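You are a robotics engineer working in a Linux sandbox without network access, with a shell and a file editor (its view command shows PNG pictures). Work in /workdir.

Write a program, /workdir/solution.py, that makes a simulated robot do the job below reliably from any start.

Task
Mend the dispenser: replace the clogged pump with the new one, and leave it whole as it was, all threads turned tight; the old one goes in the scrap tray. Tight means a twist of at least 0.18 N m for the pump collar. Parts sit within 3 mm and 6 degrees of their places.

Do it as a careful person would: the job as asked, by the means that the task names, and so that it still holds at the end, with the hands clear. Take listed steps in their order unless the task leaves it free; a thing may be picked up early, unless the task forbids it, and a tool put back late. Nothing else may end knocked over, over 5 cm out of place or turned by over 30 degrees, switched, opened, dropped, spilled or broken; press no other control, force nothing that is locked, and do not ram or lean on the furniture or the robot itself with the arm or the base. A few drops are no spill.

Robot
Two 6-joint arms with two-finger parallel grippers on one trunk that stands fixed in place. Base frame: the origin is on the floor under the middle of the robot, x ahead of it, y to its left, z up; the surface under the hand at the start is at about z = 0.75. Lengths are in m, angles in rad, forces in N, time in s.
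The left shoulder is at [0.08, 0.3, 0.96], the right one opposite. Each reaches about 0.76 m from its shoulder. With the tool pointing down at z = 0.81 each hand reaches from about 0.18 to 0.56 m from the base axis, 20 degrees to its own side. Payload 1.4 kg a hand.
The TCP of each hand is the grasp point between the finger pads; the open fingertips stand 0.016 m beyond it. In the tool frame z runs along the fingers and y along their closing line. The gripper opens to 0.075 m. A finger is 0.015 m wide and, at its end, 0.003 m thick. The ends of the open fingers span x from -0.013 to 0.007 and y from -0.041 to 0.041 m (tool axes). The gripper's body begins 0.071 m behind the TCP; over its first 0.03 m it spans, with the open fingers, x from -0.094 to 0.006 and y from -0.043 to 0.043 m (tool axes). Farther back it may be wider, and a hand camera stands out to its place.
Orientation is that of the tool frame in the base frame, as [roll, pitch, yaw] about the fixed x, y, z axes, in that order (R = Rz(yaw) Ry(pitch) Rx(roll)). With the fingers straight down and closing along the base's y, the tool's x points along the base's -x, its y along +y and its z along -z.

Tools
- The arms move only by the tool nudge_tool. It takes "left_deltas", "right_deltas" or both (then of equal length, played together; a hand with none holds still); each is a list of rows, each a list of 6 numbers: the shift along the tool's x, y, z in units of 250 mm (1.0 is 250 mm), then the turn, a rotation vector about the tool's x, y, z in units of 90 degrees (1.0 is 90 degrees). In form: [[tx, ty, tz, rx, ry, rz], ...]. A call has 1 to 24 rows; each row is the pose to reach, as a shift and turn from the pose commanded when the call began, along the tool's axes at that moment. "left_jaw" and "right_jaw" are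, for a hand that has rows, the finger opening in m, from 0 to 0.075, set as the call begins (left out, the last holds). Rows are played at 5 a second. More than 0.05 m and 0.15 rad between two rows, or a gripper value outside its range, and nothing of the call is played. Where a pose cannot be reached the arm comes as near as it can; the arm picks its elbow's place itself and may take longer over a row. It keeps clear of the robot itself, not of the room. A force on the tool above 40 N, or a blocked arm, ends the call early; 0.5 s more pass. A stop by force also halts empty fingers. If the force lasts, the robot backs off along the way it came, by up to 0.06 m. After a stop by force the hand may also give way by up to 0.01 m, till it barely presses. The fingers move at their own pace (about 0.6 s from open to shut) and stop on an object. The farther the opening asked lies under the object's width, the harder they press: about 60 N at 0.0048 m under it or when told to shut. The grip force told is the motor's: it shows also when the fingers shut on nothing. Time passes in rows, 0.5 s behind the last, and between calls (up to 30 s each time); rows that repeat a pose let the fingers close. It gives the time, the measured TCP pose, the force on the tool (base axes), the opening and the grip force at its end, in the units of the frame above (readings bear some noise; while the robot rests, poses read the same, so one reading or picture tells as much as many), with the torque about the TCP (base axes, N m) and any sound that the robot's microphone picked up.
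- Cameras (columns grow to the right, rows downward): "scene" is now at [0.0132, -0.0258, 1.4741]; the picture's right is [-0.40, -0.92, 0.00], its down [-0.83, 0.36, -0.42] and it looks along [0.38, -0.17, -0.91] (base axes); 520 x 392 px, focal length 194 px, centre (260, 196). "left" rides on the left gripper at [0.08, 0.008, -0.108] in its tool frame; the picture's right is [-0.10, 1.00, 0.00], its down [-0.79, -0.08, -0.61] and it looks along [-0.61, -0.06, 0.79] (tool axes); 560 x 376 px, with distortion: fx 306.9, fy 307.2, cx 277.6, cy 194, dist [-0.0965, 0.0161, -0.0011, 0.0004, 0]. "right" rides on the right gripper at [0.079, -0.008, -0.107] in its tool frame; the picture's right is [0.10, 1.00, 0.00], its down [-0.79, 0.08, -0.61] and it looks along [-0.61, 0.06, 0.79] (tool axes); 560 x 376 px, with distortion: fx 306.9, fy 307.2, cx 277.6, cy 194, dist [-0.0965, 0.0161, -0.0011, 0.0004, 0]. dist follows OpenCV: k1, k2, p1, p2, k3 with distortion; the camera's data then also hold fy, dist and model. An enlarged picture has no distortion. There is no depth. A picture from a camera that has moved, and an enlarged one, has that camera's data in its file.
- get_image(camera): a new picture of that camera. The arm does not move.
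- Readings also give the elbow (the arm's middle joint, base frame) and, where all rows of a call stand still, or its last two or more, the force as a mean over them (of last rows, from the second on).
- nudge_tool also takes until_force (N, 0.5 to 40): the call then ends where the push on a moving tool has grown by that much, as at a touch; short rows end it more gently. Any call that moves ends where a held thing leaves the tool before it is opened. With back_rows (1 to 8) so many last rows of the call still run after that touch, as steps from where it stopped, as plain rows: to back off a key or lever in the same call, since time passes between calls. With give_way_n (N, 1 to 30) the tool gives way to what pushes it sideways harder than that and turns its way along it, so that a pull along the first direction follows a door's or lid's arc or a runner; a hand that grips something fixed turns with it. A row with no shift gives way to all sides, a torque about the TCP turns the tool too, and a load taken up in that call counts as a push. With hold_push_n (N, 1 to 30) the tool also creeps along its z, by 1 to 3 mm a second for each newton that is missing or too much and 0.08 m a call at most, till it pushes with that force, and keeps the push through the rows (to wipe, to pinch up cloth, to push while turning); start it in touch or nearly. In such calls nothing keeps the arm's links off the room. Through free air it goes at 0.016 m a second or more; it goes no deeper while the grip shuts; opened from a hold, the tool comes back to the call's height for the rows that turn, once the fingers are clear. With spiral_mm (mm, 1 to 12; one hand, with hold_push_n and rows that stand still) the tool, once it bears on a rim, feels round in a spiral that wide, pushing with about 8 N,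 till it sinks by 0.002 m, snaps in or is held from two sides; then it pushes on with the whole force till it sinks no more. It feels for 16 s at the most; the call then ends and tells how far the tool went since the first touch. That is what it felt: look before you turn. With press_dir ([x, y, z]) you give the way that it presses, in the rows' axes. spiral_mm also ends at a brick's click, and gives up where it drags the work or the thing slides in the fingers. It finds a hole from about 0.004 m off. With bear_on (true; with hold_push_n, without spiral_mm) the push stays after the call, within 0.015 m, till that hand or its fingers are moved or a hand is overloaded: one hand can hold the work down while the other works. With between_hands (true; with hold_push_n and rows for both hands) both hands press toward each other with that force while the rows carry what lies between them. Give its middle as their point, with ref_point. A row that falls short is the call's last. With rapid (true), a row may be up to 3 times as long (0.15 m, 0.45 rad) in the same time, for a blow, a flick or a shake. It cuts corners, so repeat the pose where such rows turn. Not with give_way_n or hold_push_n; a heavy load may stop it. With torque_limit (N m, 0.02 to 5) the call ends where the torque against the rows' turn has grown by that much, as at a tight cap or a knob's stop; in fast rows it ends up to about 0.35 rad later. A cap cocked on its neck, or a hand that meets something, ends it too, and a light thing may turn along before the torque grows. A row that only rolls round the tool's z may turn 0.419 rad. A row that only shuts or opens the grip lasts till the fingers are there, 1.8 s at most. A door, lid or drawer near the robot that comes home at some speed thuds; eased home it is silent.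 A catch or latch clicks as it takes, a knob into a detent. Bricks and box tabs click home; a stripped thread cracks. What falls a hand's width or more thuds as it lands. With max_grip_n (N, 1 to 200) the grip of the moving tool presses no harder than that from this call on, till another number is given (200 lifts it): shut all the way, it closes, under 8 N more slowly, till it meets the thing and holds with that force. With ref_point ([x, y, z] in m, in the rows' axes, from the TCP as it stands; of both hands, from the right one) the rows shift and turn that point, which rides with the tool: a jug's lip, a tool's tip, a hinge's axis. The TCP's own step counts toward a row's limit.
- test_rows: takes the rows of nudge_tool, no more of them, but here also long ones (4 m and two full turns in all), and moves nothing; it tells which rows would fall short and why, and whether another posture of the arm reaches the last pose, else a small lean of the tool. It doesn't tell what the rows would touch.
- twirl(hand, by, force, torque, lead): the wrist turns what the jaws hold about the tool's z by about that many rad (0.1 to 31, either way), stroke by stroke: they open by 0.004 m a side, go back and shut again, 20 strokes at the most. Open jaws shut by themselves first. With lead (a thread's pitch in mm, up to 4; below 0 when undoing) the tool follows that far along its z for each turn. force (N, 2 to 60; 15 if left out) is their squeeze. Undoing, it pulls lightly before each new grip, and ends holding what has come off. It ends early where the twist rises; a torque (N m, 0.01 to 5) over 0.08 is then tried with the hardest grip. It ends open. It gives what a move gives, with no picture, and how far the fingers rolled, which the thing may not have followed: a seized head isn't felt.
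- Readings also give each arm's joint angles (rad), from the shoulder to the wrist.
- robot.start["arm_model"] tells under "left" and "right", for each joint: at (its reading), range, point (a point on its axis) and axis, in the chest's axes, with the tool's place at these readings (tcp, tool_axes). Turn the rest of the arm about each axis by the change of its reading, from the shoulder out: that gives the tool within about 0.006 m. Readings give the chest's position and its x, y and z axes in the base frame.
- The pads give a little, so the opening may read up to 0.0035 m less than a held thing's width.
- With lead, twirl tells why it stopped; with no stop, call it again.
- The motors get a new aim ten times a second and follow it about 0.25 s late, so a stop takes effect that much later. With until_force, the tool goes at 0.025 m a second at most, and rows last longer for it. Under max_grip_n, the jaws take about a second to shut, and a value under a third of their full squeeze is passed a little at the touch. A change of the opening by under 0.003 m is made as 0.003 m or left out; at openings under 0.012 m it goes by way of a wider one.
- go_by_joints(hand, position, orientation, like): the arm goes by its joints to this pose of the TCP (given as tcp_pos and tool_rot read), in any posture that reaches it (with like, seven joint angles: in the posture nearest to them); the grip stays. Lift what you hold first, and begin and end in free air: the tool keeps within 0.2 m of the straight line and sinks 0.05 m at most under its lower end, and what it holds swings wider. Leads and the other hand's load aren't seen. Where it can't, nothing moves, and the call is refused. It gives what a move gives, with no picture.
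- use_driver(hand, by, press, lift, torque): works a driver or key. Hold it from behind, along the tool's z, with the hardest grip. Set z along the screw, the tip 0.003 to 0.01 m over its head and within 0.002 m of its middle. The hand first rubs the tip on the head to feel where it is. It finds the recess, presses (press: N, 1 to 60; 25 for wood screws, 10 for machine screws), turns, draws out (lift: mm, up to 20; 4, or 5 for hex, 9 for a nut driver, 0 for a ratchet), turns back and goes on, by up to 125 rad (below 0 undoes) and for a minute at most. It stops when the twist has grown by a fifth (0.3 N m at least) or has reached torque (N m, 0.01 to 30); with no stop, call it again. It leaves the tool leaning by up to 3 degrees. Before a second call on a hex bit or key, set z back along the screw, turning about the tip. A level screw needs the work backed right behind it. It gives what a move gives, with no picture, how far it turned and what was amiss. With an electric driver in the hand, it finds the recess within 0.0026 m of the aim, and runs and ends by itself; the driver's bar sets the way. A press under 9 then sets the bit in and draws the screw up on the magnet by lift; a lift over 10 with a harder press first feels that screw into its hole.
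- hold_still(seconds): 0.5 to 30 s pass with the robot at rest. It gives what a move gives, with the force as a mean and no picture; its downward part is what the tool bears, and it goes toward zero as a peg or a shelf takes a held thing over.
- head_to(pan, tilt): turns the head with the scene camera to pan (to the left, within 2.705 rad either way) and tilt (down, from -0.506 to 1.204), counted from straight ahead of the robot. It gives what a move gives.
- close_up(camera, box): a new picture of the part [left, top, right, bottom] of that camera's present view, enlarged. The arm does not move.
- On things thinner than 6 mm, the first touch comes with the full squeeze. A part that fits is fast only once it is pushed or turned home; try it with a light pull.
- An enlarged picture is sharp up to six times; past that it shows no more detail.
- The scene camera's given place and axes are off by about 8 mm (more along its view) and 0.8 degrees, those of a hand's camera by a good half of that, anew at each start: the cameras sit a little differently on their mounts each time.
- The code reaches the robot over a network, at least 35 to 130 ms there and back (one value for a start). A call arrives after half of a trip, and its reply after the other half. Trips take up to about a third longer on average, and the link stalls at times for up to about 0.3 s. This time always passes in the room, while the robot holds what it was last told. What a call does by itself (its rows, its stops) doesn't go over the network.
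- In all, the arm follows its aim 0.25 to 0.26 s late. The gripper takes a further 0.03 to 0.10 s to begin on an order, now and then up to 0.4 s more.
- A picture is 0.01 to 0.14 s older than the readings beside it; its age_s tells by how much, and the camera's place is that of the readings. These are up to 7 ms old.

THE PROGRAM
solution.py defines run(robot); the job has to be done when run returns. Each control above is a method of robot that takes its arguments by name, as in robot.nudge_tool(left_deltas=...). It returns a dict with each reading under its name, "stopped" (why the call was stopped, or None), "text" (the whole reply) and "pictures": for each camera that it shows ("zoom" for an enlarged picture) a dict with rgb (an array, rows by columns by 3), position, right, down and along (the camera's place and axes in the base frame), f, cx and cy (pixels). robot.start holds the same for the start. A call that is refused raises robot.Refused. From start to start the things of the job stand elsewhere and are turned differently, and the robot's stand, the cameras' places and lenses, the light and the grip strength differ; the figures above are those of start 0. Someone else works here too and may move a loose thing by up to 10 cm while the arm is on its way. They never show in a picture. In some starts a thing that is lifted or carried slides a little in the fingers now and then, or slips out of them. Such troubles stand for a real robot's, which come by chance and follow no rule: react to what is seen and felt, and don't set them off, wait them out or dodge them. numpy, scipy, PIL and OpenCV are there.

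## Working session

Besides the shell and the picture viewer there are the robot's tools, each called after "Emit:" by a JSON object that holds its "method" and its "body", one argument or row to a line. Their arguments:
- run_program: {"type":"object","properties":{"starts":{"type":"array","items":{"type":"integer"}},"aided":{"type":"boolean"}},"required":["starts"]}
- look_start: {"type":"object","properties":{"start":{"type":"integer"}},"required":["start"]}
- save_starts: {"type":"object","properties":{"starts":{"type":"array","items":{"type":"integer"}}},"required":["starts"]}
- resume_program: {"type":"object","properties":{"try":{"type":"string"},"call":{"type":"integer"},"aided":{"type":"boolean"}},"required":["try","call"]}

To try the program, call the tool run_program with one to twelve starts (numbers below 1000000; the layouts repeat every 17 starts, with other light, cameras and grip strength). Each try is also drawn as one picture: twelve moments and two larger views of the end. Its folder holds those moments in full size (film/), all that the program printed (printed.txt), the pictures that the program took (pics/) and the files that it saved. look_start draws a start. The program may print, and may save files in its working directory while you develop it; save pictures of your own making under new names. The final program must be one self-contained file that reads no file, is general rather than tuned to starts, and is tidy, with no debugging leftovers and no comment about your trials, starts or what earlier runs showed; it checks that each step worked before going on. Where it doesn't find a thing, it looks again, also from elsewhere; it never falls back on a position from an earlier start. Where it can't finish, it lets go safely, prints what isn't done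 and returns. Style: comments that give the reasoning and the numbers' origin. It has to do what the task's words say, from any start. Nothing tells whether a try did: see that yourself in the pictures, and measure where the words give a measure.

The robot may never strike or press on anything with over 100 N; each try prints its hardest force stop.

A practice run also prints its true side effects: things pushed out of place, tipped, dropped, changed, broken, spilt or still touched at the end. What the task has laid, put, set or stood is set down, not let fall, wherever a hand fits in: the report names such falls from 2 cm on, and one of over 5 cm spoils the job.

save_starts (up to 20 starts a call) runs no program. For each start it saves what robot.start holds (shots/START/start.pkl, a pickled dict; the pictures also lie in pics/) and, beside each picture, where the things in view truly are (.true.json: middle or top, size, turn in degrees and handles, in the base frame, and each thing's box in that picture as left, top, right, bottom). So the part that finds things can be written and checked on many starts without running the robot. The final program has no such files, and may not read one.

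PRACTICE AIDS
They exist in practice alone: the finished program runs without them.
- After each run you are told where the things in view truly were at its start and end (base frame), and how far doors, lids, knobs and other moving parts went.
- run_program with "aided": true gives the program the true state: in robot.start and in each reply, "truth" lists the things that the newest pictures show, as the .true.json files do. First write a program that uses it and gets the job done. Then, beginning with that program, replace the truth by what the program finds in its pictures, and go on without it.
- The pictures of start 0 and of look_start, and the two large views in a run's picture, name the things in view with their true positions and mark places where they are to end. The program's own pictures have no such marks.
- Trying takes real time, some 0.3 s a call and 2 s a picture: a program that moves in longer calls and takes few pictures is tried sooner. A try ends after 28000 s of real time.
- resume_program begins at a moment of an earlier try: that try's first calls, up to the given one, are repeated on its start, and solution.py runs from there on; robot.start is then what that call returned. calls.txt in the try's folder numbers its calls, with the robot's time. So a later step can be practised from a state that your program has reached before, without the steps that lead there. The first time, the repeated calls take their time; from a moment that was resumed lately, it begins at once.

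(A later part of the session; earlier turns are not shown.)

```bash
cd /workdir; sed -n 360,700p src/85_mender.py; cat src/60_rig.py
```

```text
        places = lattice(np.arange(0.25, 0.52, 0.015), np.arange(-0.1, 0.55, 0.015)).reshape(-1, 2)
        places = places[norm(places - world.chains["left"].base[:2]) < 0.46]  # its reach, pointing down
        # The cover is tall, so it goes farther off and leaves the near room to the others.
        aside = {"bottle": 0, "cover": 0.27, "old pump": -0.14}.get(name, 0.14)
        options = [(0.05 * norm(xy - bottle[:2] - [0, aside]) + 0.02 * (aside > 0 and xy[1] < bottle[1] + 0.06)
                    + 2 * MM * abs(off), (xy, world.chains[hand].ahead(xy) + off))
                   for xy in places for off in np.arange(-120, 121, 20) * DEG]
        obstacles = space.obstacles(world.family(hand))
        to_grip = shift(*-self.holding(hand, released)[:2, 3])
        at = lambda option, T: standing(*option, z=0) @ to_grip @ T

        def worth(option):
            T, grip = at(option, settled), self.holding(hand, at(option, released))
            room = space.footing(name, T, obstacles)
            if room >= 0:
                room = min(room, self.grip_room(hand, name, grip, 0.06 if aside else 0.02))
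            if room >= 0 and tumbled(T):  # it has to be set right from there
                grips = [grip_frame(name, T, *way) for cost, *way in ways_to_right(name, T, True) if not cost]
                room = min(room, max(self.grip_room(self.hand_for(name), name, grip, skip=HANDS) for grip in grips))
            return room

        option = best(options, worth, 0, f"there is no room to put the {name} down")
        self.set_down(hand, at(option, released), at(option, settled))

    @staticmethod
    def hand_for(name):
        return "right" if name == "old pump" else "left"

    def scrap_old_pump(self):
        world = self.world
        if world.held("right") != "old pump":
            self.rest("left")
            self.release()
            self.fetch("old pump")

        def lying(place, z=0.0):
            """The pump in the tray, on its flange and the end of its tube, the hand on top but for a roll."""
            x, y, turn, roll = place
            pump = shift(z=z) @ world.pose("scrap") @ lying_in_scrap(x, y, turn)
            fingers = world.between("old pump", "right")[:3, 2]
            return pump @ spin(roll - bearing(fingers))

        # The tray's floor is 183 by 113 mm: these places leave 10 mm or more round the pump.
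        places = [(x, y, end + skew * DEG, roll * DEG) for x in (-0.012, 0, 0.012) for end in (0, np.pi)
                  for y, skew in ((0, 0), (0, 15), (0, -15), (0, 30), (0, -30), (0.022, 0), (-0.022, 0))
                  for roll in (0, -15, 15)]
        hand_at = lambda place, z=0.0: self.holding("right", lying(place, z))
        options = [(np.abs([x, y, wrap(turn, np.pi), roll]) @ [0.15, 0.1, 0.005, 0.02]
                    + self.awkward("right", hand_at((x, y, turn, roll))), (x, y, turn, roll))
                   for x, y, turn, roll in places]
        worth = lambda place: self.space.room("right", [hand_at(place, z) for z in (0.012, 0.06)],
                                              GRIPS["old pump"].opening, ["scrap"])
        place = best(options, worth, -3 * MM, "the scrap tray is out of reach")
        self.bring("right", lying(place, 0.06))
        # Only one end of the tray is in view from here, and this far out the hand may be 4 cm off.
        view, T = self.picture("right", world.skin("scrap"), 0.03), world.pose("scrap")
        suspects = [(view, None, T @ shift(x, y), doubt(7, 0.3, 0.1, 3))
                    for x in np.arange(-3, 4) * 0.015 for y in (-0.02, 0, 0.02)]
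        if self.choose("right", "scrap", suspects, self.SURE) is None:
            self.astray.add("scrap")
            raise Trouble("the scrap tray is not where it was")
        self.bring("right", lying(place, 0.025))
        self.see("right", "scrap")
        if abs(self.lower("right", hand_at(place))) > 0.01:
            raise Trouble("the old pump does not rest in the scrap tray")
        self.feel("right")
        self.open("right", "scrap")
        self.back_off("right")
        self.move("right", back(world.pose("right"), 0.03))
        if self.choose("right", "old pump", self.in_scrap("right")) is None:
            world.rehang("old pump", None)
            self.astray.add("old pump")
            raise Trouble("the old pump is not to be seen in the scrap tray")
        self.check_scrap()
        self.rest("right")

    # The collar's thread

    def at_collar(self, heading):
        """The pads end 6 mm ahead of the TCP, so the collar is kept a little behind it."""
        return grip_frame("collar", self.world.pose("collar"), heading, 0) @ shift(x=1.5 * MM)

    def round_collar(self, start, end, load=None):
        """Turns the hand about the collar's axis. The readings' error changes on the way, so that is given in parts."""
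        headings = np.linspace(start, end, int(abs(end - start) / (30 * DEG)) + 2)[1:]
        self.move("left", *map(self.at_collar, headings), load=load)

    def stroke(self):
        """The headings between which the left hand can turn the collar without meeting the right one."""
        ahead = self.world.chains["left"].ahead(self.world.place("collar"))
        headings = ahead + np.arange(-120, 121, 5) * DEG
        rooms = np.array([self.space.room("left", [self.at_collar(heading)], GRIPS["collar"].opening,
                                          self.world.family("bottle")) for heading in headings])
        runs = np.cumsum(rooms < min(4 * MM, rooms.max() / 2))
        free = headings[runs == runs[rooms.argmax()]][1:]
        if len(free) < 6:
            raise Trouble("there is no room to turn the collar")
        return free[0], free[-1]

    def regrip(self, start, heading):
        self.open("left")
        self.round_collar(start, heading, FREE)
        self.see("left", "collar", around=self.world.skin("collar"), margin=0.03)
        self.settle("left", self.at_collar(heading), 1.5 * MM)
        self.shut("left", "collar")

    def wind(self, angle):
        """Takes in that the collar was turned by this much, to the left."""
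        parent, T = self.world.things["collar"]
        self.world.things["collar"] = parent, shift(z=self.PITCH * angle / (2 * np.pi)) @ T
        self.world.loosen("collar", doubt(0, 0.4, 0, 0))

    def unscrew(self):
        first, last = self.stroke()
        self.take("left", "collar", self.at_collar(first))
        for _ in range(int(5 * 2 * np.pi / (last - first))):  # the thread has about three turns
            self.wind(last - first)
            self.round_collar(first, last)
            grip = self.world.between("left", "collar")
            if self.pull(6):
                self.world.put("collar", "left", grip, doubt(1.5, 2, 2, 1))
                self.world.gripped("left", "collar")
                return self.lift("left")
            self.regrip(last, first)
        raise Trouble("the collar does not come off")

    # Putting together

    def pick(self, hand, name, goal):
        self.take(hand, name, goal)
        self.world.gripped(hand, name)
        self.lift(hand)

    def repark(self, name):
        """Takes a part however it can be taken, and sets it where there is room."""
        hand, goal, _ = self.choose_grip(HANDS, name, anyhow=True)
        self.pick(hand, name, goal)
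        self.park(hand)
        self.rest(hand)

    def make_room(self, name):
        """One step toward a grip on a part in a tight place: the holder, the part or its neighbour goes."""
        world = self.world
        self.rest("left")
        if self.steadied:
            self.release()
            return self.rest("right")
        try:
            self.repark(name)
        except NoRoom:
            others = [other for other in ("bottle", *self.STACK) if other != name and world.parent(other) is None]
            other = min(others, key=lambda other: norm(world.place(other) - world.place(name)))
            if world.held("left") or world.held("right") or norm(world.place(other) - world.place(name)) > 0.12:
                raise
            if other == "bottle":
                self.carry_to(self.work_spot(name))
            else:
                self.repark(other)

    def fetch(self, name):
        """Takes a part with a grip that serves for the next step, after setting it right if need be."""
        world, hand, ends = self.world, self.hand_for(name), []
        if name == "head":  # best so that it can go on with its nozzle as it was
            ends = [(0.01 * abs(turn), world.pose("bottle") @ self.seats[name] @ spin(turn))
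                    for turn in np.arange(-180, 180, 45) * DEG]
        for _ in range(7):
            try:
                if name in self.fallen and "pump" not in name and not world.parent(name):
                    self.find_attitude(name)
                if name == "head" and not tumbled(world.pose(name)):
                    self.find_nozzle()
                return self.pick(hand, name, self.choose_grip([hand], name, ends)[1])
            except NoRoom:
                if world.held(hand) or world.parent(name):
                    raise
                self.make_room(name)
        raise Trouble(f"the {name} can't be taken")

    def neck(self, heights=(0.095, 0.175)):
        """Points round the top of the dispenser."""
        return apply(self.world.pose("bottle"), lattice([-0.02, 0.02], [-0.02, 0.02], heights).reshape(-1, 3))

    def way_on(self, name):
        """Chooses how the hand is turned to put its part on. Returns the hand's frame by the part's height."""
        world = self.world
        family = world.family("bottle")
        ahead = world.chains["left"].ahead(world.place("bottle"))
        # The head goes on with its nozzle as it was if there is room for that; else it is turned afterwards.
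        liked, price = ahead, 2 * MM
        if name == "head":
            liked, price = angles_of(self.holding("left", world.pose("bottle") @ self.seats[name]))[0], 15 * MM
        options = [(price * abs(off), liked + off) for off in np.arange(-180, 180, 10) * DEG]

        def worth(heading):
            low, high = (self.holding("left", self.over_bottle(z, heading)) for z in (SEAT[name], self.GATES[name][0]))
            return self.space.room("left", [low, high, back(low, 0.04)], GRIPS[name].opening, family)

        heading = best(options, worth, -5 * MM, f"there is no room to put the {name} on")
        if name != "head":
            return lambda z: self.over_bottle(z, heading)
        world.loosen("new pump", doubt(0.6, 0, 0, 0))  # its play in the neck is as much as the head forgives
        turn = spin(yaw_of(inv(world.pose("new pump")) @ self.over_bottle(0, heading)))
        return lambda z: world.pose("new pump") @ shift(z=z - SEAT["new pump"]) @ turn

    def line_up(self, name, at, z, load=None):
        """Brings the held part to a height on the axis, by both hands' cameras."""
        self.move("left", self.holding("left", at(z + 0.004)), pace=0.008, load=load)
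        around = self.neck((0.135, 0.185)) if name == "head" else self.neck()
        for _ in range(2):
            for camera, margin in (("right", 0.015), ("left", 0.025)):
                self.see(camera, name, "bottle", around=around, margin=margin)
            self.settle("left", self.holding("left", at(z)), 0.6 * MM)

    def put_on(self, name):
        world = self.world
        self.steady()
        if world.held("left") != name:
            self.fetch(name)
        if not self.steadied:
            self.rest("left")
            self.steady()
        at, gates = self.way_on(name), self.GATES[name]
        z = SEAT[name] + self.THREAD * (name == "collar")
        above = lambda: world.between("bottle", name)[2, 3] - z

        def press(force, T=np.eye(4)):
            with suppress(Trouble):  # a hard push may end as a blocked arm
                self.move("left", world.pose("bottle") @ shift(z=above()) @ T @ seated, load=force * UP)

        self.bring("left", at(gates[0] + 0.008))
        for gate in gates[:-1]:
            self.line_up(name, at, gate)
        for attempt in range(7):
            self.line_up(name, at, gates[-1], FREE if attempt else None)
            seated = inv(world.pose("bottle")) @ self.holding("left", at(z))  # the hand's frame, in the bottle's
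            spiral = shift(*0.5 * MM * np.sqrt(attempt) * toward(2.4 * attempt))  # each attempt a little aside
            self.lower("left", world.pose("bottle") @ spiral @ seated)
            self.see("right", name, "bottle", around=self.neck())
            # Caught on a rim, it is wriggled under a light push; if friction holds it there, it is set on anew.
            for k in range(4):
                if above() > 4 * MM:
                    press(4, frame(rotation((-1) ** k * 10 * DEG * UP), 0.4 * MM * k * toward(2.4 * k)))
            if above() < 4 * MM:
                break
        else:
            raise Trouble(f"the {name} does not go on")
        if name == "head":
            press(12)
        if name == "cover":  # it snaps home at 15 to 20 N, and pops off at a small pull
            self.heard = ""
            for force in range(12, 37, 4):
                press(force)
                if "snap" in self.heard:
                    break
        self.feel("left")
        self.open("left", "bottle", 2 * UP)
        if above() < 0:  # it can't be lower than its seat: the fingers have slid down on it
            world.put(name, "bottle", shift(z=z) @ spin(yaw_of(world.between("bottle", name))), world.SEATED)
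        self.back_off("left")
        if name == "cover":
            self.check_snap()

    def check_snap(self):
        """A loose cover stands only 1 mm higher than a fast one, so this goes by the last sound that it made."""
        if self.heard.rfind("snap") <= self.heard.rfind("pop"):
            self.fitted.discard("cover")
            raise Trouble("the cover is not snapped home")

    def nozzle_error(self):
        """How far the nozzle points from where it did, give or take 1.5 degrees."""
        world, tried = self.world, []
        for _ in range(3):
            # The bottle turns a little in the holder's fingers, so both turns are taken from one picture.
            world.loosen("bottle", doubt(0, 0, 0, 6))
            world.loosen("head", doubt(0, 0, 0, 8))
            if self.find_nozzle(tried).gain["bottle"] > 12:  # about 25 from a side where the holder doesn't hide it
                break
        return yaw_of(inv(self.seats["head"]) @ world.between("bottle", "head"))

    def aim_nozzle(self):
        """Turns the head on its stem till the nozzle points as it did, to a quarter of the 6 degrees allowed."""
        world = self.world
        for turns_left in range(3, -1, -1):
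            off = self.nozzle_error()
            if abs(off) < (1.5 if turns_left else 3.5) * DEG:
                return
            if turns_left:
                end = world.pose("head") @ spin(-np.clip(off, -np.pi / 2, np.pi / 2))
                self.take("left", "head", self.choose_grip(["left"], "head", [(0, end)])[1])
                world.rehang("head", "left")
                self.move("left", self.holding("left", end))
                self.settle("left", self.holding("left", end))
                self.open("left", "bottle")
                self.back_off("left")
        raise Trouble("the nozzle does not point as it did")

    def sits_right(self, name):
        """Sees from two sides that a part fits the pictures better on its seat than 5 or 10 mm above it."""
        world, scores, share = self.world, np.zeros(3), 0
        seat = shift(z=SEAT[name]) @ spin(yaw_of(world.between("bottle", name)))
        for camera in HANDS:
            self.see(camera, "bottle", around=self.neck())
            view, fits = self.picture(camera, self.neck(), 0.012), []
            with world.supposing():
                for z in (0, 5 * MM, 10 * MM):
                    world.put(name, "bottle", shift(z=z) @ seat, doubt(0.3, 0.5, 0.7, 1))
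                    fits.append(world.match(camera, view, world.family("bottle"))[0])
            scores += [max(fit.score, 0) for fit in fits]
            share += fits[0].share[name] / 2
        return scores.argmax() == 0 and share >= self.SEEN

    def screw_on(self):
        """Turns the collar down in steps, small ones once it begins to bite, until the twist is well over 0.18 N m."""
        world = self.world
        self.steady()
        first, last = self.stroke()
        self.take("left", "collar", self.at_collar(last))
        heading, torque = last, 0
        for _ in range(150):  # three turns take about 70 steps
            step = 15 * DEG if torque < self.BITES else 4 * DEG
            if heading - step < first - 5 * DEG:
                self.regrip(heading, last)
                heading = last
            heading -= step
            self.wind(-step)
            self.move("left", self.at_collar(heading), load=3 * UP)
            if abs(world.width("left") - GRIPS["collar"].width) > 2.5 * MM:
                raise Trouble("the fingers slid off the collar")
            torque = world.readings["left_moment"][2]
            if torque > self.BITES:
                torque = self.call("hold_still", seconds=1)["left_moment"][2]
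                if torque > self.TIGHT:
                    break
        else:
            raise Trouble("the collar does not get tight")
        self.open("left")
        self.back_off("left")


# --------------------------------------------------------------------- rig

FREE = np.zeros(3)  # no force on the tool


class Rig:
    """The robot, moved in true coordinates."""

    WIND_UP = 0.055  # m that the command may lead the tool; from 0.06 m the robot takes the arm for blocked
    ROW_UNITS = np.repeat([0.25, np.pi / 2], 3)

    def __init__(self, robot):
        self.robot, self.world = robot, World(robot.start)
        self.space = Space(self.world)
        self.aim = dict(self.world.read)  # the commanded poses, from which rows count
        self.heard = ""

    def call(self, name, **arguments):
        try:
            reply = getattr(self.robot, name)(**arguments)
        except self.robot.Refused as refusal:
            raise Trouble(f"the robot refused {name}: {refusal}")
        self.world.note(reply)
        self.heard += str(reply.get("heard", ""))
        return reply

    def force(self, hand):
        return np.array(self.world.readings[hand + "_contact_force"])

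    def rows(self, hand, aims):
        return {hand + "_deltas": [list(untwist(inv(self.aim[hand]) @ T) / self.ROW_UNITS) for T in aims]}

    def play(self, hand, aims, jaw=None, **options):
        """Commands one pose after the other."""
        if jaw is not None:
            options[hand + "_jaw"] = float(jaw)
        for first in range(0, len(aims), 24):
            part = aims[first:first + 24]
            reply = self.call("nudge_tool", **self.rows(hand, part), **options)
            self.aim[hand] = part[-1]
            if reply["stopped"] or "out of reach" in reply["text"]:
                # A stop leaves both hands commanded to where they are.
                self.aim.update({h: self.world.read[h] for h in (HANDS if reply["stopped"] else [hand])})
                raise Trouble(f"the {hand} hand was stopped: {reply['stopped'] or 'out of reach'}")

    def aim_for(self, hand, goal, load):
        """The command that brings a hand to a true frame.

        load: the force on the tool there, which the soft joints must be wound
        up against. With None they stay wound up as they are."""
        read, now, aim = self.world.as_read(hand, goal), self.world.read[hand], self.aim[hand]
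        if load is None:
            return frame(read[:3, :3] @ now[:3, :3].T @ aim[:3, :3], aim[:3, 3] + read[:3, 3] - now[:3, 3])
        chain = self.world.chains[hand]
        q, _ = chain.solve(read, self.world.q[hand])
        T, _, J = chain.forward(q)
        return read @ inv(T) @ chain.forward(q - J[:3].T @ load / chain.STIFFNESS)[0]

    def move(self, hand, *goals, load=None, pace=0.03, **options):
        """In straight lines through true frames, `pace` metres a row."""
        aims = [self.aim[hand]]
        for goal in goals:
            aims += self.world.chains[hand].line(aims[-1], self.aim_for(hand, goal, load), pace)
        self.play(hand, aims[1:] + aims[-1:] * (2 if len(aims) > 4 else 0), **options)  # a long move rings out

    def edge_to(self, hand, goal, skip=()):
        """A short move. At the end of its reach the hand leans and shifts, in the plane between its fingers."""
        heading, lean, roll = angles_of(goal)
        changes = sorted(lattice([0, 0.02, -0.02], np.array([0, 12, -12, 24, -24]) * DEG).reshape(-1, 2),
                         key=lambda change: np.abs(change) @ [1, 0.08])
        for k, (ahead, more) in enumerate(changes):
            T = tool(goal[:3, 3] + ahead * toward(heading), heading, lean + more, roll)
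            if k == 0 or self.space.room(hand, [T], self.world.width(hand), skip) > -3 * MM:
                aims = self.world.chains[hand].line(self.aim[hand], self.aim_for(hand, T, FREE), 0.02)
                if "short" not in self.call("test_rows", **self.rows(hand, aims))["text"]:
                    return self.move(hand, T, load=FREE, pace=0.01)
        raise Trouble(f"the {hand} arm is at the end of its reach")

    def bear(self, hand, load):
        """Stays where it is, under this force on the tool."""
        self.move(hand, self.world.pose(hand), load=load, pace=0.008)

    def settle(self, hand, goal, within=MM):
        """The soft joints stop short, so the rest of the way is asked for again."""
        for _ in range(4):
            now = self.world.pose(hand)
            miss = (goal - now)[:3, 3] * [1, 1, 0.4]  # friction holds the height more loosely
            if norm(miss) < within and norm(untwist(inv(now) @ goal)[3:]) < 15 * within:
                return
            if norm(self.force(hand)) > 14:  # friction and the bottle give up to 10 N
                self.bear(hand, FREE)
                raise Trouble(f"something is in the {hand} hand's way")
            self.move(hand, goal)

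    def travel(self, hand, goal, jaw=None, load=FREE, skip=(), pace=0.03):
        """To a true frame by a free way."""
        opening = max(self.world.width(hand), jaw or 0)
        self.move(hand, *self.space.route(hand, goal, opening, skip), load=load, jaw=jaw, pace=pace)
        if norm(self.world.place(hand) - goal[:3, 3]) > 0.02:
            raise Trouble(f"something holds the {hand} hand back")

    def jaws(self, hand, opening, force=None):
        options = {} if force is None else {"max_grip_n": force}
        self.play(hand, [self.aim[hand]], opening, **options)
        return self.world.width(hand)

    def lower(self, hand, goal, depth=0.012):
        """Down the vertical through a true frame till the hand is held up, `depth` past it at most.

        Returns how far above the frame it stopped. Friction both stalls the joints for a
        while and reads as up to 3 N, so it takes a stall and a push together."""
        above = lambda: self.world.place(hand)[2] - goal[2, 3]
        still, step = 0, 0.004
        while above() > -depth and still < (2 if self.force(hand)[2] > 3 else 12):
            before = above()
            self.move(hand, shift(z=before - step) @ goal, pace=0.004)
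            still = still + 1 if before - above() < 0.35 * step else 0
        return above()
```

```bash
cd /workdir; cat src/40_world.py; grep -n "def \|^class " src/10_geometry.py src/20_shapes.py src/30_vision.py; sed -n '/^class View/,/^def /p' src/30_vision.py | head -70
```

```text
# ------------------------------------------------------------------- world

def doubt(xy, z, tilt, yaw):
    """Standard deviations of a frame, from mm and degrees."""
    return np.array([xy * MM, xy * MM, z * MM, tilt * DEG, tilt * DEG, yaw * DEG])


class World:
    """A Kalman filter over where the hands, cameras and things truly are.

    The hands lie up to 20 mm and 7 degrees from their readings. That error is
    kept as joint offsets, sag under the arm's weight, an offset of the tool and
    a small rest that holds only near the present posture. Each thing hangs on
    a parent (the room, a hand or another thing). Every picture improves all."""

    ARM_DOUBT = np.r_[np.array([0.8, 2.5, 2.5, 3, 1.5, 2.2]) * DEG, np.array([0.15, 0.15, 0.5, 1]) * DEG,
                      doubt(2.5, 5, 0.7, 0.7)]
    REST_DOUBT = doubt(1.5, 1.5, 0.45, 0.45)
    SEATED = doubt(0.1, 0.1, 0.1, 0.5)

    def __init__(self, start):
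        chest = np.array(start["chest position"])
        self.chains = {h: Chain(start["arm_model"][h], chest) for h in HANDS}
        self.x, self.P, self.slots = np.zeros(0), np.zeros((0, 0)), {}
        self.things, self.mounts, self.readings, self.read, self.q, self.levers = {}, {}, start, {}, {}, {}
        self.reset("scene", np.r_[8 * MM, 8 * MM, 15 * MM, [0.8 * DEG] * 3])  # as the task gives it
        self.scene_told = np.eye(4)
        for hand in HANDS:
            self.reset(hand, self.ARM_DOUBT)
            self.reset(hand + " rest", self.REST_DOUBT)
        self.note(start)
        for name, y in (("scrap", -0.2), ("spares", 0.2), ("bottle", 0)):  # to be looked for ahead of the robot
            self.lose(name, shift(0.45, y))
        for name in ("old pump", "collar", "head", "cover"):
            self.put(name, "bottle", shift(z=SEAT[name]), self.SEATED)
        self.put("new pump", "spares", shift(z=SPARE_SEAT), doubt(1, 0.5, 1, 1))
        self.told_mounts = {h: inv(self.read[h]) @ View(start["pictures"][h]).told for h in HANDS}
        for hand in HANDS:
            self.fit_mount(hand, View(start["pictures"][hand]))

    def reset(self, slot, sigma):
        if slot not in self.slots:
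            self.slots[slot] = len(self.x) + np.arange(len(sigma))
            self.x, self.P = np.pad(self.x, (0, len(sigma))), np.pad(self.P, (0, len(sigma)))
        k = self.slots[slot]
        self.x[k], self.P[k], self.P[:, k] = 0, 0, 0
        self.P[k, k] = sigma ** 2

    def loosen(self, slot, sigma, axes=np.eye(4)):
        """Adds doubt; for a thing, `axes` (in its own frame) are those that it may have moved along and about."""
        R, k = axes[:3, :3], self.slots[slot]
        spread = np.block([[R, np.cross(axes[:3, 3], R.T).T], [0 * R, R]]) * sigma
        self.P[np.ix_(k, k)] += spread @ spread.T

    @contextmanager
    def supposing(self):
        """Whatever is put or taken in within this block is forgotten after it."""
        known = dict(self.things), self.x.copy(), self.P.copy()
        try:
            yield
        finally:
            self.things, self.x, self.P = known

    def note(self, reply):
        """Takes in new readings. The rest of a hand's error fades as its joints move on."""
        if "left_tcp_pos" not in reply:
            return
        self.readings = reply
        for hand in HANDS:
            q = np.array(reply[hand + "_joint angles"])[Chain.JOINTS]
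            travel = norm(q - self.q.get(hand, q))
            if travel > 0.004:  # more than the readings' noise
                keep, k = np.exp(-travel / 1.5 - 0.02), self.slots[hand + " rest"]
                self.x[k] *= keep
                self.P[k] *= keep
                self.P[:, k] *= keep
                self.loosen(hand + " rest", self.REST_DOUBT * np.sqrt(1 - keep ** 2))
            self.q[hand], self.levers[hand] = q, self.lever(hand, q)
            roll, pitch, yaw = reply[hand + "_tool_rot"]
            R = rotation([0, 0, yaw]) @ rotation([0, pitch, 0]) @ rotation([roll, 0, 0])
            self.read[hand] = frame(R, reply[hand + "_tcp_pos"])

    def lever(self, hand, q):
        """How the arm's error terms shift and turn the tool (base axes) in a posture."""
        T, points, J = self.chains[hand].forward(q)
        # Rough link masses (kg), their middles and the joint that carries each.
        links = ((1.4, points[1:3].mean(0), 1), (1.0, points[2:4].mean(0), 2), (0.7, points[4], 3),
                 (0.8, apply(T, [-0.035, 0, -0.1]), 5))
        load = [sum(9.8 * mass * np.cross(middle - points[j], -UP) @ J[3:, j] for mass, middle, k in links if k >= j)
                for j in range(1, 5)]
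        return np.hstack([J, J[:, 1:5] * load, np.kron(np.eye(2), T[:3, :3])])

    def width(self, hand):
        return self.readings[hand + "_width"]

    def pose(self, name, x=None):
        """The true frame of a hand or a thing."""
        x = self.x if x is None else x
        if name is None:
            return np.eye(4)
        if name in HANDS:
            error = self.levers[name] @ x[self.slots[name]] + x[self.slots[name + " rest"]]
            T = self.read[name]
            return frame(rotation(error[3:]) @ T[:3, :3], T[:3, 3] + error[:3])
        parent, T = self.things[name]
        return self.pose(parent, x) @ T @ twist(x[self.slots[name]])

    def place(self, name):
        return self.pose(name)[:3, 3]

    def height_doubt(self, name):
        J = slopes(lambda x: self.pose(name, x)[2, 3], self.x)[1]
        return np.sqrt(J @ self.P @ J)

    def between(self, parent, name):
        return inv(self.pose(parent)) @ self.pose(name)

    def camera(self, name, x=None):
        x = self.x if x is None else x
        if name == "scene":
            return self.scene_told @ twist(x[self.slots["scene"]])
        return self.pose(name, x) @ self.mounts[name]

    def note_view(self, camera, view):
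        """Takes in the camera frame that came with a picture; it has more digits than the readings."""
        if camera == "scene":
            self.scene_told = view.told
        else:
            self.read[camera] = view.told @ inv(self.told_mounts[camera])
        return view

    def as_read(self, hand, goal):
        """What the readings will say when the hand truly is at the goal."""
        q, _ = self.chains[hand].solve(goal, self.q[hand])
        for _ in range(2):
            keep = np.exp(-norm(q - self.q[hand]) / 1.5)
            error = self.lever(hand, q) @ self.x[self.slots[hand]] + keep * self.x[self.slots[hand + " rest"]]
            read = frame(rotation(-error[3:]) @ goal[:3, :3], goal[:3, 3] - error[:3])
            q, _ = self.chains[hand].solve(read, q)
        return read

    def put(self, name, parent, T, sigma):
        """Hangs a thing on a parent, at T in the parent's frame. sigma is along and about the parent's axes."""
        self.things[name] = parent, T
        self.reset(name, np.zeros(6))
        self.loosen(name, sigma, waist(name) @ frame(T[:3, :3].T))

    def lose(self, name, T):
        """Keeps a thing out of sight and out of the way till it is found: under the floor where it last was."""
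        self.put(name, None, standing(T[:3, 3], yaw_of(T), -1), doubt(0, 0, 0, 0))

    def rehang(self, name, parent, S=np.eye(4)):
        """Hangs a thing on another parent, where it is; or moved by S in its own frame."""
        k = self.slots[name]
        T, A = self.between(parent, name) @ S, np.eye(len(self.x))
        A[k] = slopes(lambda x: untwist(inv(self.pose(parent, x) @ T) @ self.pose(name, x) @ S), self.x)[1]
        self.things[name], self.x[k], self.P = (parent, T), 0, A @ self.P @ A.T

    def observe(self, function, sigma):
        """Takes in that function(state) is zero, give or take sigma."""
        miss, J = slopes(function, self.x)
        gain = self.P @ J.T @ np.linalg.inv(J @ self.P @ J.T + np.diag(np.square(sigma)))
        self.x, self.P = self.x - gain @ miss, self.P - gain @ J @ self.P

    def rests(self, name, T):
        """Takes in that a thing rests on the table, as high and as tilted as the frame T."""
        self.rehang(name, None)
        self.loosen(name, doubt(1, 3, 2, 1), frame(T[:3, :3].T))
        self.observe(lambda x: (self.pose(name, x) - T)[2], [0.1 * DEG] * 3 + [0.2 * MM])

    def gripped(self, hand, name):
        """Takes in that the jaws have shut on a thing: its axis then lies midway between them."""
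        self.rehang(name, hand)
        self.loosen(name, np.r_[0.5 * MM, 3 * MM, 0.5 * MM, 2 * DEG, DEG, 2 * DEG], self.between(name, hand))
        self.loosen(hand + " rest", doubt(0.7, 0.5, 0.2, 0.2))

        def skew(x):
            T = inv(self.pose(hand, x)) @ self.pose(name, x)
            axis, foot = T[:3, 2], T[:3, 3]
            square = np.sin(4 * np.arctan2(T[1, 0], T[1, 1])) / 4 if name == "bottle" else 0  # its sides are flat
            return np.r_[(foot - axis * (axis @ foot))[1], axis[1], square]

        self.observe(skew, [0.5 * MM, DEG, DEG])

    def shake(self, name, far):
        """Adds the doubt that a thing has moved by about `far` metres in the way that it is free to."""
        parent, turn = self.parent(name), far / 0.04
        if parent in HANDS:  # it can slide and swing between the pads
            sigma = np.r_[far, 0.05 * far, far, 0.05 * turn, turn, 0.2 * turn]
            self.loosen(name, sigma, self.between(name, parent))
        elif parent is None:
            self.loosen(name, np.r_[far, far, 0, 0, 0, turn / 2], waist(name) @ frame(self.pose(name)[:3, :3].T))

    def parent(self, name):
        return self.things[name][0] if name in self.things else "lost"

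    def root(self, name):
        """The thing that carries it on the table or in a hand; maybe itself."""
        return self.root(self.parent(name)) if self.parent(name) in self.things else name

    def held(self, hand):
        return next((name for name in self.things if self.parent(name) == hand), None)

    def bulk(self, name):
        """(solid, frame) pairs of a hand or a thing."""
        if name in HANDS:
            return hand_bulk(self.pose(name), self.width(name)) + wrist_bulk(self.pose(name), self.q[name])
        return bulk_at(name, self.pose(name))

    def skin(self, *names):
        return skin([pair for name in names for pair in self.bulk(name)])

    def family(self, name):
        """A thing and all that sits on it."""
        return [name] + [n for child in self.things if self.parent(child) == name for n in self.family(child)]

    def finger_frames(self, hand, T):
        return {side: T @ shift(y=side * self.width(hand) / 2) for side in FINGERS}

    def fit_mount(self, hand, view):
        """Finds where a hand's camera sits from the fingers that it sees."""
        mount = self.told_mounts[hand]
        sigma = doubt(5, 6, 0.45, 0.45)  # as the task gives it

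        def scene(z):
            T = inv(mount @ twist(sigma * z))
            return self.finger_frames(hand, T), [(PALM[0], T)]

        self.mounts[hand] = mount @ twist(sigma * best_fit(view, FINGERS, scene, 6).z)

    def match(self, camera, view, names):
        """Fits the named things to a picture; everything else only hides them.

        Returns the fit, and how its z changes the state."""
        others = [n for n in self.things if n not in names]
        eye = inv(self.camera(camera))
        fixed = [(solid, eye @ self.pose(n)) for n in others for solid in SHAPES[n] if not solid.clear]
        for hand in HANDS:
            T = eye @ self.pose(hand)
            fixed += [(solid, T) for solid in (PALM[:1] if hand == camera else PALM)]
            fixed += [(solid, F) for side, F in self.finger_frames(hand, T).items() for solid in FINGERS[side]]

        def frames(x):
            eye = inv(self.camera(camera, x))
            return {name: eye @ self.pose(name, x) for name in names}

        # Only those few directions of the state matter that move the things in this picture.
        values, vectors = np.linalg.eigh(self.P)
        root = vectors * np.sqrt(np.maximum(values, 0))
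        now = frames(self.x)
        moves = lambda x: np.concatenate([untwist(inv(now[n]) @ T) * np.repeat([1, 0.05], 3)
                                          for n, T in frames(x).items()])
        _, sizes, ways = np.linalg.svd(slopes(moves, self.x)[1] @ root, full_matrices=False)
        basis = root @ ways[sizes > min(0.03 * MM, sizes[0] / 2)].T
        scene = lambda z: (frames(self.x + basis @ z), fixed)
        return best_fit(view, {n: SHAPES[n] for n in names}, scene, basis.shape[1]), basis

    def accept(self, fit, basis):
        self.x = self.x + basis @ fit.z
        self.P = self.P - basis @ (np.eye(len(fit.z)) - fit.covariance) @ basis.T
src/10_geometry.py:27:class Trouble(Exception):
src/10_geometry.py:31:class NoRoom(Trouble):
src/10_geometry.py:37:def rotation(vector):
src/10_geometry.py:41:def rotation_vector(R):
src/10_geometry.py:45:def frame(R=np.eye(3), p=(0, 0, 0)):
src/10_geometry.py:51:def tip(angle):
src/10_geometry.py:55:def shift(x=0.0, y=0.0, z=0.0):
src/10_geometry.py:59:def spin(angle):
src/10_geometry.py:63:def twist(x):
src/10_geometry.py:68:def untwist(T):
src/10_geometry.py:72:def inv(T):
src/10_geometry.py:76:def apply(T, points):
src/10_geometry.py:80:def norm(v):
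src/10_geometry.py:84:def wrap(angle, period=2 * np.pi):
src/10_geometry.py:88:def square_up(M):
src/10_geometry.py:94:def toward(angle):
src/10_geometry.py:98:def bearing(v):
src/10_geometry.py:102:def yaw_of(T):
src/10_geometry.py:106:def tilt_of(T):
src/10_geometry.py:110:def standing(xy, yaw=0.0, z=TABLE_Z):
src/10_geometry.py:114:def tool(position, heading, lean=0.0, roll=0.0):
src/10_geometry.py:121:def angles_of(T):
src/10_geometry.py:127:def back(T, distance):
src/10_geometry.py:132:class Chain:
src/10_geometry.py:138:    def __init__(self, model, chest):
src/10_geometry.py:146:    def forward(self, q):
src/10_geometry.py:157:    def solve(self, goal, q=None):
src/10_geometry.py:175:    def ease(self, q, miss):
src/10_geometry.py:179:    def softness(self, goal):
src/10_geometry.py:184:    def ahead(self, position):
src/10_geometry.py:188:    def line(self, a, b, pace):
src/20_shapes.py:7:class Solid:
src/20_shapes.py:14:    def __init__(self, rings, colour=None, creases=(), clear=False, weight=1.0):
src/20_shapes.py:28:    def outside(self, points):
src/20_shapes.py:32:    def gap(self, T, points):
src/20_shapes.py:37:    def hides(self, eye, points, margin):
src/20_shapes.py:49:def lattice(*axes):
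src/20_shapes.py:53:def ring(z, half_x, half_y, radius, n=8):
src/20_shapes.py:64:def lathe(*profile, x=0, **looks):
src/20_shapes.py:69:def slab(*profile, **looks):
src/20_shapes.py:74:def box(xs, ys, zs, **looks):
src/20_shapes.py:79:def finger(side):
src/20_shapes.py:87:def finger_bulk(side):
src/20_shapes.py:133:def hand_bulk(T, opening):
src/20_shapes.py:138:def wrist_bulk(T, q):
src/20_shapes.py:142:def skin(bulk):
src/20_shapes.py:146:def bulk_at(name, T):
src/20_shapes.py:150:def waist(name):
src/20_shapes.py:155:def resting(name, T):
src/20_shapes.py:160:def tumbled(T):
src/20_shapes.py:164:def rest_tilts(name):
src/20_shapes.py:169:def lying_in_scrap(x, y, turn):
src/20_shapes.py:174:def attitudes(name):
src/30_vision.py:5:def soft(x):
src/30_vision.py:9:def likeness(colour, rgb):
src/30_vision.py:26:class View:
src/30_vision.py:29:    def __init__(self, picture):
src/30_vision.py:48:    def pixels(self, points):
src/30_vision.py:51:    def holds(self, pixels, margin=2):
src/30_vision.py:54:    def colours(self, pixels):
src/30_vision.py:59:    def edge_map(self, colour, way):
src/30_vision.py:77:def outline(view, solid, T, gap):
src/30_vision.py:100:class Marks:
src/30_vision.py:105:    def __init__(self, view, bodies, frames, screens, gap=5, border=2):
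src/30_vision.py:126:    def placed(self, frames):
src/30_vision.py:132:    def pixels(self, frames):
src/30_vision.py:135:    def edges(self, frames, reach):
src/30_vision.py:156:def slopes(function, x):
src/30_vision.py:162:class Fit:
src/30_vision.py:168:    def __init__(self, view, bodies, scene, z, reaches=(6, 4, 3, 2)):
src/30_vision.py:196:def guesses(view, bodies, scene, z, keep=3):
src/30_vision.py:243:def best_fit(view, bodies, scene, n):
src/30_vision.py:249:def nozzle_turn(view, T):
src/30_vision.py:257:    def alike(xs, ys):
src/30_vision.py:271:def likely_places(view, eye, name):
src/30_vision.py:283:    def share(colour, points):
class View:
    """A picture without distortion, and the camera frame that was told with it."""

    def __init__(self, picture):
        rgb = np.ascontiguousarray(picture["rgb"])
        self.f = picture["f"]
        self.centre = np.array([picture["cx"], picture["cy"]]) - 0.5  # told from the pixel's corner
        self.size = np.array(rgb.shape[1::-1])
        if "dist" in picture:
            matrix = lambda fy: np.array([[self.f, 0, self.centre[0]], [0, fy, self.centre[1]], [0, 0, 1]])
            maps = cv2.initUndistortRectifyMap(matrix(picture["fy"]), np.array(picture["dist"], float), None,
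                                               matrix(self.f), rgb.shape[1::-1], cv2.CV_32FC1)
            rgb = cv2.remap(rgb, *maps, cv2.INTER_CUBIC, borderMode=cv2.BORDER_REPLICATE)
        self.rgb = rgb
        self.smooth = cv2.GaussianBlur(rgb.astype(np.float32), (0, 0), 0.7)
        self.told = frame(square_up(np.c_[picture["right"], picture["down"], picture["along"]]), picture["position"])
        self.half = cv2.GaussianBlur(cv2.resize(rgb, None, fx=0.5, fy=0.5, interpolation=cv2.INTER_AREA)
                                     .astype(np.float32), (0, 0), 0.6)
        self.slopes = [cv2.Sobel(self.half, -1, *d) / 8 / (self.half.mean(2, keepdims=True) + 25)
                       for d in ((1, 0), (0, 1))]
        self.maps = {}

    def pixels(self, points):
        return self.centre + self.f * points[..., :2] / np.maximum(points[..., 2:], 1e-3)

    def holds(self, pixels, margin=2):
        return ((pixels >= margin) & (pixels < self.size - 1 - margin)).all(-1)

    def colours(self, pixels):
        pixels = pixels.astype(np.float32)
        return cv2.remap(self.smooth, pixels[..., 0], pixels[..., 1], cv2.INTER_LINEAR,
                         borderMode=cv2.BORDER_REPLICATE)

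    def edge_map(self, colour, way):
        """At half size: how well an edge with its outward normal at way * 22.5 degrees suits each pixel."""
        way = way if colour else way % 8
        if (colour, way) not in self.maps:
            (gx, gy), (c, s, _) = self.slopes, toward(way * np.pi / 8)
            edge = np.maximum(norm(c * gx + s * gy) - 1.2 * norm(c * gy - s * gx), 0)
            edge = edge / (edge + 0.05)
            if colour:
                if colour not in self.maps:
                    self.maps[colour] = likeness(colour, self.half).astype(np.float32)
                beside = lambda k: cv2.warpAffine(self.maps[colour], np.float32([[1, 0, -k * c], [0, 1, -k * s]]),
                                                  edge.shape[::-1], borderMode=cv2.BORDER_REPLICATE)
                edge = 1.5 * edge * (0.15 + 0.85 * beside(-1.5)) * (1 - 0.7 * beside(1.5))
            edge = cv2.GaussianBlur(cv2.dilate(edge.astype(np.float32), np.ones((2, 2), np.uint8)), (0, 0), 0.7)
            self.maps[colour, way] = edge - 0.6 * cv2.blur(edge, (13, 13))  # clutter counts for less
        return self.maps[colour, way]


def outline(view, solid, T, gap):
```

```bash
cd /workdir; cat dev/resume.py dev/dbg.py dev/wrap.py; cat dev/L.py; sed -n '/def hides/,/^def /p' src/20_shapes.py; sed -n '/^def hand_bulk/,/^def wrist/p' src/20_shapes.py
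```

```text
# resume.py RUN N [body.py]: dev build that goes on from the state saved at call N of RUN
import sys,pickle,glob,base64,zlib,subprocess
d=sorted(glob.glob(f'/workdir/runs/{sys.argv[1]}*'))[0]; S=pickle.load(open(d+'/states.pkl','rb'))[int(sys.argv[2])]
body=open(sys.argv[3]).read() if len(sys.argv)>3 else 'def go(m):\n    m.rise=lambda:0; s=m.survey\n    def first(): m.survey=s\n    m.survey=first; m.work()\n'
open('/workdir/dev/_resume.py','w').write(f"\nimport base64,zlib\nSTATE=pickle.loads(zlib.decompress(base64.b64decode({base64.b64encode(zlib.compress(S))!r})))\n{body}\ndef run(robot): go(restore(robot,STATE))\n")
subprocess.run(['/workdir/build.sh','dev','dev/_resume.py']); s=pickle.loads(S); print(d.split('/')[-1],'call',s['n']+s['base'])
import pickle,copy,sys,traceback
np.set_printoptions(precision=2,suppress=True,linewidth=170)
TN={'bottle':'hand wash dispenser','cover':'dust cover','head':'pump head','collar':'pump collar','old pump':'clogged pump','new pump':'new pump','spares':'green spares tray','scrap':'scrap tray'}
def truth_pose(t): return standing(t['centre'],t['yaw']*DEG,t['foot_top_z'][0])
def drawfit(view,fit,text='',sc=1):
    im=cv2.resize(view.rgb,None,fx=sc,fy=sc,interpolation=cv2.INTER_CUBIC)
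    if hasattr(fit,'marks'):
        for u,g in zip(fit.where,fit.good): cv2.circle(im,tuple(int(round(v)) for v in (u+.5)*sc-.5),1,(0,255,0) if g else (255,0,255),-1)
    cv2.putText(im,text,(3,im.shape[0]-6),0,0.42,(255,255,0),1,cv2.LINE_AA)
    return im
def tile(ims,cols,out='/workdir/m.png'):
    h=max(i.shape[0] for i in ims);w=max(i.shape[1] for i in ims)
    W=np.zeros((h*((len(ims)+cols-1)//cols),w*cols,3),np.uint8)
    for k,i in enumerate(ims): W[h*(k//cols):h*(k//cols)+i.shape[0],w*(k%cols):w*(k%cols)+i.shape[1]]=i
    cv2.imwrite(out,W[...,::-1])
_Fit_init=Fit.__init__
def _fi(self,view,bodies,scene,z,*a,**k):
    _Fit_init(self,view,bodies,scene,z,*a,**k)
    if hasattr(self,'marks'): self.where=self.marks.pixels(scene(self.z)[0])
Fit.__init__=_fi
def shares(fit): return ' '.join('%s %.2f/%d'%(n,fit.share[n],fit.gain[n]) for n in fit.share)
class Log:
    """dev only: logs every call, and world + picture at each match."""
    lines=[]; looks=[]; calls=[]; truth={}; n=0; pic=None; tag=''
    @classmethod
    def say(c,*a):
        c.lines.append(' '.join(str(x) for x in a)); open('log.txt','w').write('\n'.join(c.lines)+'\n')
    @classmethod
    def save(c): pickle.dump(c.states,open('states.pkl','wb')); pickle.dump(c.looks,open('looks.pkl','wb')); pickle.dump(c.calls,open('calls.pkl','wb'))
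def extra(r): return ' | '.join(l for l in r['text'].split('\n') if l.strip() and not any(l.startswith(k) for k in('t:','left_','right_','chest','head pan','left joints','right joints','truth')))[:400]
if 'Rig' in globals():
    _call=Rig.call
    def _c(self,name,**kw):
        r=_call(self,name,**kw); Log.n+=1
        Log.calls.append((name,kw,{a:b for a,b in r.items() if a not in('pictures','arm_model')}))
        if r.get('truth'):
            for t in r['truth']: Log.truth[t['name']]=dict(t,n=Log.n)
        for k,p in (r.get('pictures') or {}).items():
            Log.pic=dict({a:b for a,b in p.items() if a!='rgb'},file='%03d_%s.png'%(Log.n,k))
        if name not in("get_image","close_up","test_rows"):
            h=kw.get('hand') or ('right' if 'right_deltas' in kw else 'left')
            o={k:(np.round(v,3).tolist() if not isinstance(v,(str,bool)) else v) for k,v in kw.items() if 'deltas' not in k and k!='hand'}
            d=kw.get(h+'_deltas')
            if h+'_tcp_pos' in r:
                Log.say(' #%d t%.0f %s %s'%(Log.n,r['t'],name[:5],h[0]),'' if d is None else '%dx%s'%(len(d),np.round(np.array(d[-1])*[250,250,250,90,90,90],1).tolist()),o or '','p',np.round(self.world.place(h)*1e3,1).tolist(),'F',r[h+'_contact_force'],'Mz',r[h+'_moment'][2],'w %.1f g %.0f'%(r[h+'_width']*1e3,r[h+'_grip_force']),extra(r))
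        return r
    Rig.call=_c
    _match=World.match
    def _m(self,camera,view,names,*a,**k):
        st={k_:copy.deepcopy(v) for k_,v in self.__dict__.items() if k_ not in('chains','readings')}
        st['readings']={a_:b for a_,b in self.readings.items() if a_ not in('pictures','truth','arm_model','text')}
        if Log.pic and sum(e['n']==Log.n for e in Log.looks[-8:])<6: Log.looks.append(dict(n=Log.n,tag=Log.tag,camera=camera,names=list(names),pic=Log.pic,state=st,truth=dict(Log.truth)))
        fit,basis=_match(self,camera,view,names,*a,**k)
        if Log.pic: Log.say(' #%d look %s x%.1f z2 %.0f'%(Log.n,camera,view.f/307,fit.z@fit.z),shares(fit))
        return fit,basis
    World.match=_m
def tell(rig,*names):
    for n in names:
        t=Log.truth.get(TN[n]); s='    = %s'%n
        if n in rig.world.things:
            T=rig.world.pose(n); s+=' est %s yaw %.0f tilt %.1f'%(np.round(T[:3,3]*1e3,1).tolist(),yaw_of(T)/DEG,tilt_of(T)/DEG)
        if t: s+=' TRUE(#%d) %s z %s yaw %s tilt %s'%(t['n'],t['centre'],t['foot_top_z'],t['yaw'],t['tilt'])
        Log.say(s)

def state_of(m):
    w={k:v for k,v in m.world.__dict__.items() if k not in('chains','readings')}
    w['chains']={h:c.__dict__ for h,c in m.world.chains.items()}
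    w['readings']={a:b for a,b in m.world.readings.items() if a not in('pictures','truth','arm_model','text')}
    own={k:v for k,v in m.__dict__.items() if k not in('robot','world','space','lenses','rise','survey')}
    return dict(world=w,own=own,bumps=m.space.bumps,maps=(m.space.to_edge.astype(np.float16),m.space.to_clutter.astype(np.float16)),lenses={c:(v.f,v.centre,v.size) for c,v in m.lenses.items()},n=Log.n)
def restore(robot,S):
    m=Mender.__new__(Mender); m.robot=robot; m.fallen=set(); m.__dict__.update(S['own']); w=m.world=World.__new__(World); w.__dict__.update(S['world']); w.chains={}
    for h,d in S['world']['chains'].items(): w.chains[h]=Chain.__new__(Chain); w.chains[h].__dict__.update(d)
    m.space=Space(w); m.space.bumps=list(S.get("bumps",[])); m.space.to_edge,m.space.to_clutter=[a.astype(float) for a in S['maps']]; m.lenses={}
    for c,(f,ce,si) in S['lenses'].items(): v=m.lenses[c]=View.__new__(View); v.f,v.centre,v.size=f,ce,si
    Log.base=S['n']+S.get('base',0)
    return m
Log.states={}; Log.base=0; Log.depth=0
def _step(name):
    f=getattr(Mender,name)
    def g(self,*a,**k):
        if name=='steady' and self.steadied or name=='release' and not self.steadied: return f(self,*a,**k)
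        label=name+' '+' '.join(x for x in a if isinstance(x,str))
        Log.say('>>',label,'@%d'%Log.n,'t%.0f'%self.world.readings.get('t',0)); Log.states.setdefault(Log.n,pickle.dumps(dict(state_of(self),base=Log.base)))
        if name=='withdraw': Log.say('!! TROUBLE',sys.exc_info()[1],[(t.name,t.lineno) for t in traceback.extract_tb(sys.exc_info()[2])if t.name not in('g','_c')][2:])
        r=f(self,*a,**k)
        if name in('survey',): tell(self,'bottle','spares','scrap')
        if name in('carry_bottle','steady'): tell(self,'bottle')
        if name in('sits_right','take_off','repark','find_attitude'): tell(self,a[0])
        if name=='locate': tell(self,a[2])
        if name=='find_nozzle': tell(self,'head','bottle')
        return r
    setattr(Mender,name,g)
if 'Mender' in globals():
    for _n in('survey','carry_bottle','steady','take_off','park','scrap_old_pump','put_on','screw_on','release','fetch','way_on','withdraw','sits_right','set_down','unscrew','find_nozzle','aim_nozzle','make_room','find_attitude','repark','let_go','locate'):
        if hasattr(Mender,_n): _step(_n)

if 'Mender' in globals():
    _put=World.put
    def _p(self,name,parent,T,sigma):
        if sigma is World.SEATED and name in self.things and self.parent(name)=='bottle' and Log.n: Log.say('SEATED',name,untwist(inv(T)@self.between('bottle',name))*[1e3,1e3,1e3,57,57,57])
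        _put(self,name,parent,T,sigma)
    World.put=_p
if 'Mender' in globals():
    _lower=Rig.lower
    def _l(self,hand,goal,*a,**k):
        r=_lower(self,hand,goal,*a,**k); Log.say('LOWER %.1f'%(r*1e3)); return r
    Rig.lower=_l
_run=run
def run(robot):
    try: _run(robot)
    except Exception:
        import traceback; Log.say(traceback.format_exc()); print(traceback.format_exc()[-600:])
    finally: Log.save()
import sys,pickle,json,glob,time,copy
for f in sorted(glob.glob('/workdir/src/[1-8]*.py')): exec(compile(open(f).read(),f,'exec'))
exec(compile(open('/workdir/dev/dbg.py').read(),'dbg.py','exec'))
def load(run): return pickle.load(open(f'/workdir/runs/{run}/log.pkl','rb'))
def rundir(run): return sorted(glob.glob(f'/workdir/runs/{run}*'))[0]
start0=pickle.load(open('/workdir/shots/0/start.pkl','rb'))
def looks(run):
    d=rundir(run); L=pickle.load(open(d+'/looks.pkl','rb'))
    for e in L: e['dir']=d
    return {e['n']:e for e in L[::-1]}
def view_of(e): return View(dict(e['pic'],rgb=cv2.imread(e['dir']+'/pics/'+e['pic']['file'])[...,::-1]))
def world_of(e):
    w=World.__new__(World); w.__dict__.update(copy.deepcopy(e['state']))
    w.chains={h:Chain(start0['arm_model'][h],np.array(start0['chest position'])) for h in HANDS}
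    return w
def calls(run): return pickle.load(open(rundir(run)+'/calls.pkl','rb'))
_files={}
def picfile(d,n):
    if d not in _files:
        C=pickle.load(open(d+'/calls.pkl','rb')); ns=[i+1 for i,c in enumerate(C) if c[0] in('get_image','close_up')]
        F=sorted((f for f in glob.glob(d+'/pics/*.png') if '/000_' not in f),key=lambda f:int(f.split('/')[-1].split('_')[0]))
        if len(F)!=len(ns): print('pics',len(F),'calls',len(ns))
        _files[d]=dict(zip(ns,F[-len(ns):]))
    return _files[d][n]
def view_of(e): return View(dict(e['pic'],rgb=cv2.imread(picfile(e['dir'],e['n']))[...,::-1]))
class NoRobot:
    class Refused(Exception): pass
def state(run,n=None,step=None):
    d=rundir(run)
    if step: n=int(__import__('re').search(r'>> %s\s*@(\d+)'%step,open(d+'/log.txt').read())[1])
    Log.say=lambda *a:0
    return restore(NoRobot,pickle.loads(pickle.load(open(d+'/states.pkl','rb'))[n]))
def mapim(s,extra=[]):
    sp=s.space; im=np.zeros(sp.to_edge.shape+(3,),np.uint8); im[sp.to_edge>0]=(150,110,40); im[sp.to_clutter<0]=(255,0,0)
    im=cv2.resize(im,None,fx=2,fy=2,interpolation=cv2.INTER_NEAREST)
    for solid,T in sp.ROBOT+[p for n in s.world.things for p in s.world.bulk(n)]+extra:
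        q=(apply(T,solid.points)[:,1::-1]-[-.7,0])/.0025; cv2.polylines(im,[cv2.convexHull(q.astype(np.int32))],True,(255,255,255),1)
    return np.ascontiguousarray(im[280::-1,500:60:-1])
    def hides(self, eye, points, margin):
        """Which points it hides from the eye, when shrunk by the margin."""
        rays = points - eye
        near = norm(np.cross(rays, self.middle - eye)) < (self.radius + abs(margin)) * norm(rays)
        slope = rays[near] @ self.faces[:, :3].T
        with np.errstate(divide="ignore", invalid="ignore"):
            t = -(self.faces[:, :3] @ eye + self.faces[:, 3] + margin) / slope
        enter = np.where(slope < 0, t, 0).max(1, initial=0)
        near[near] = enter < np.where(slope > 0, t, 1).min(1, initial=1)
        return near


def lattice(*axes):
def hand_bulk(T, opening):
    """(solid, frame) pairs of a hand."""
    return [(FINGER_BULK[side], T @ shift(y=side * opening / 2)) for side in (-1, 1)] + [(s, T) for s in PALM]


def wrist_bulk(T, q):
```

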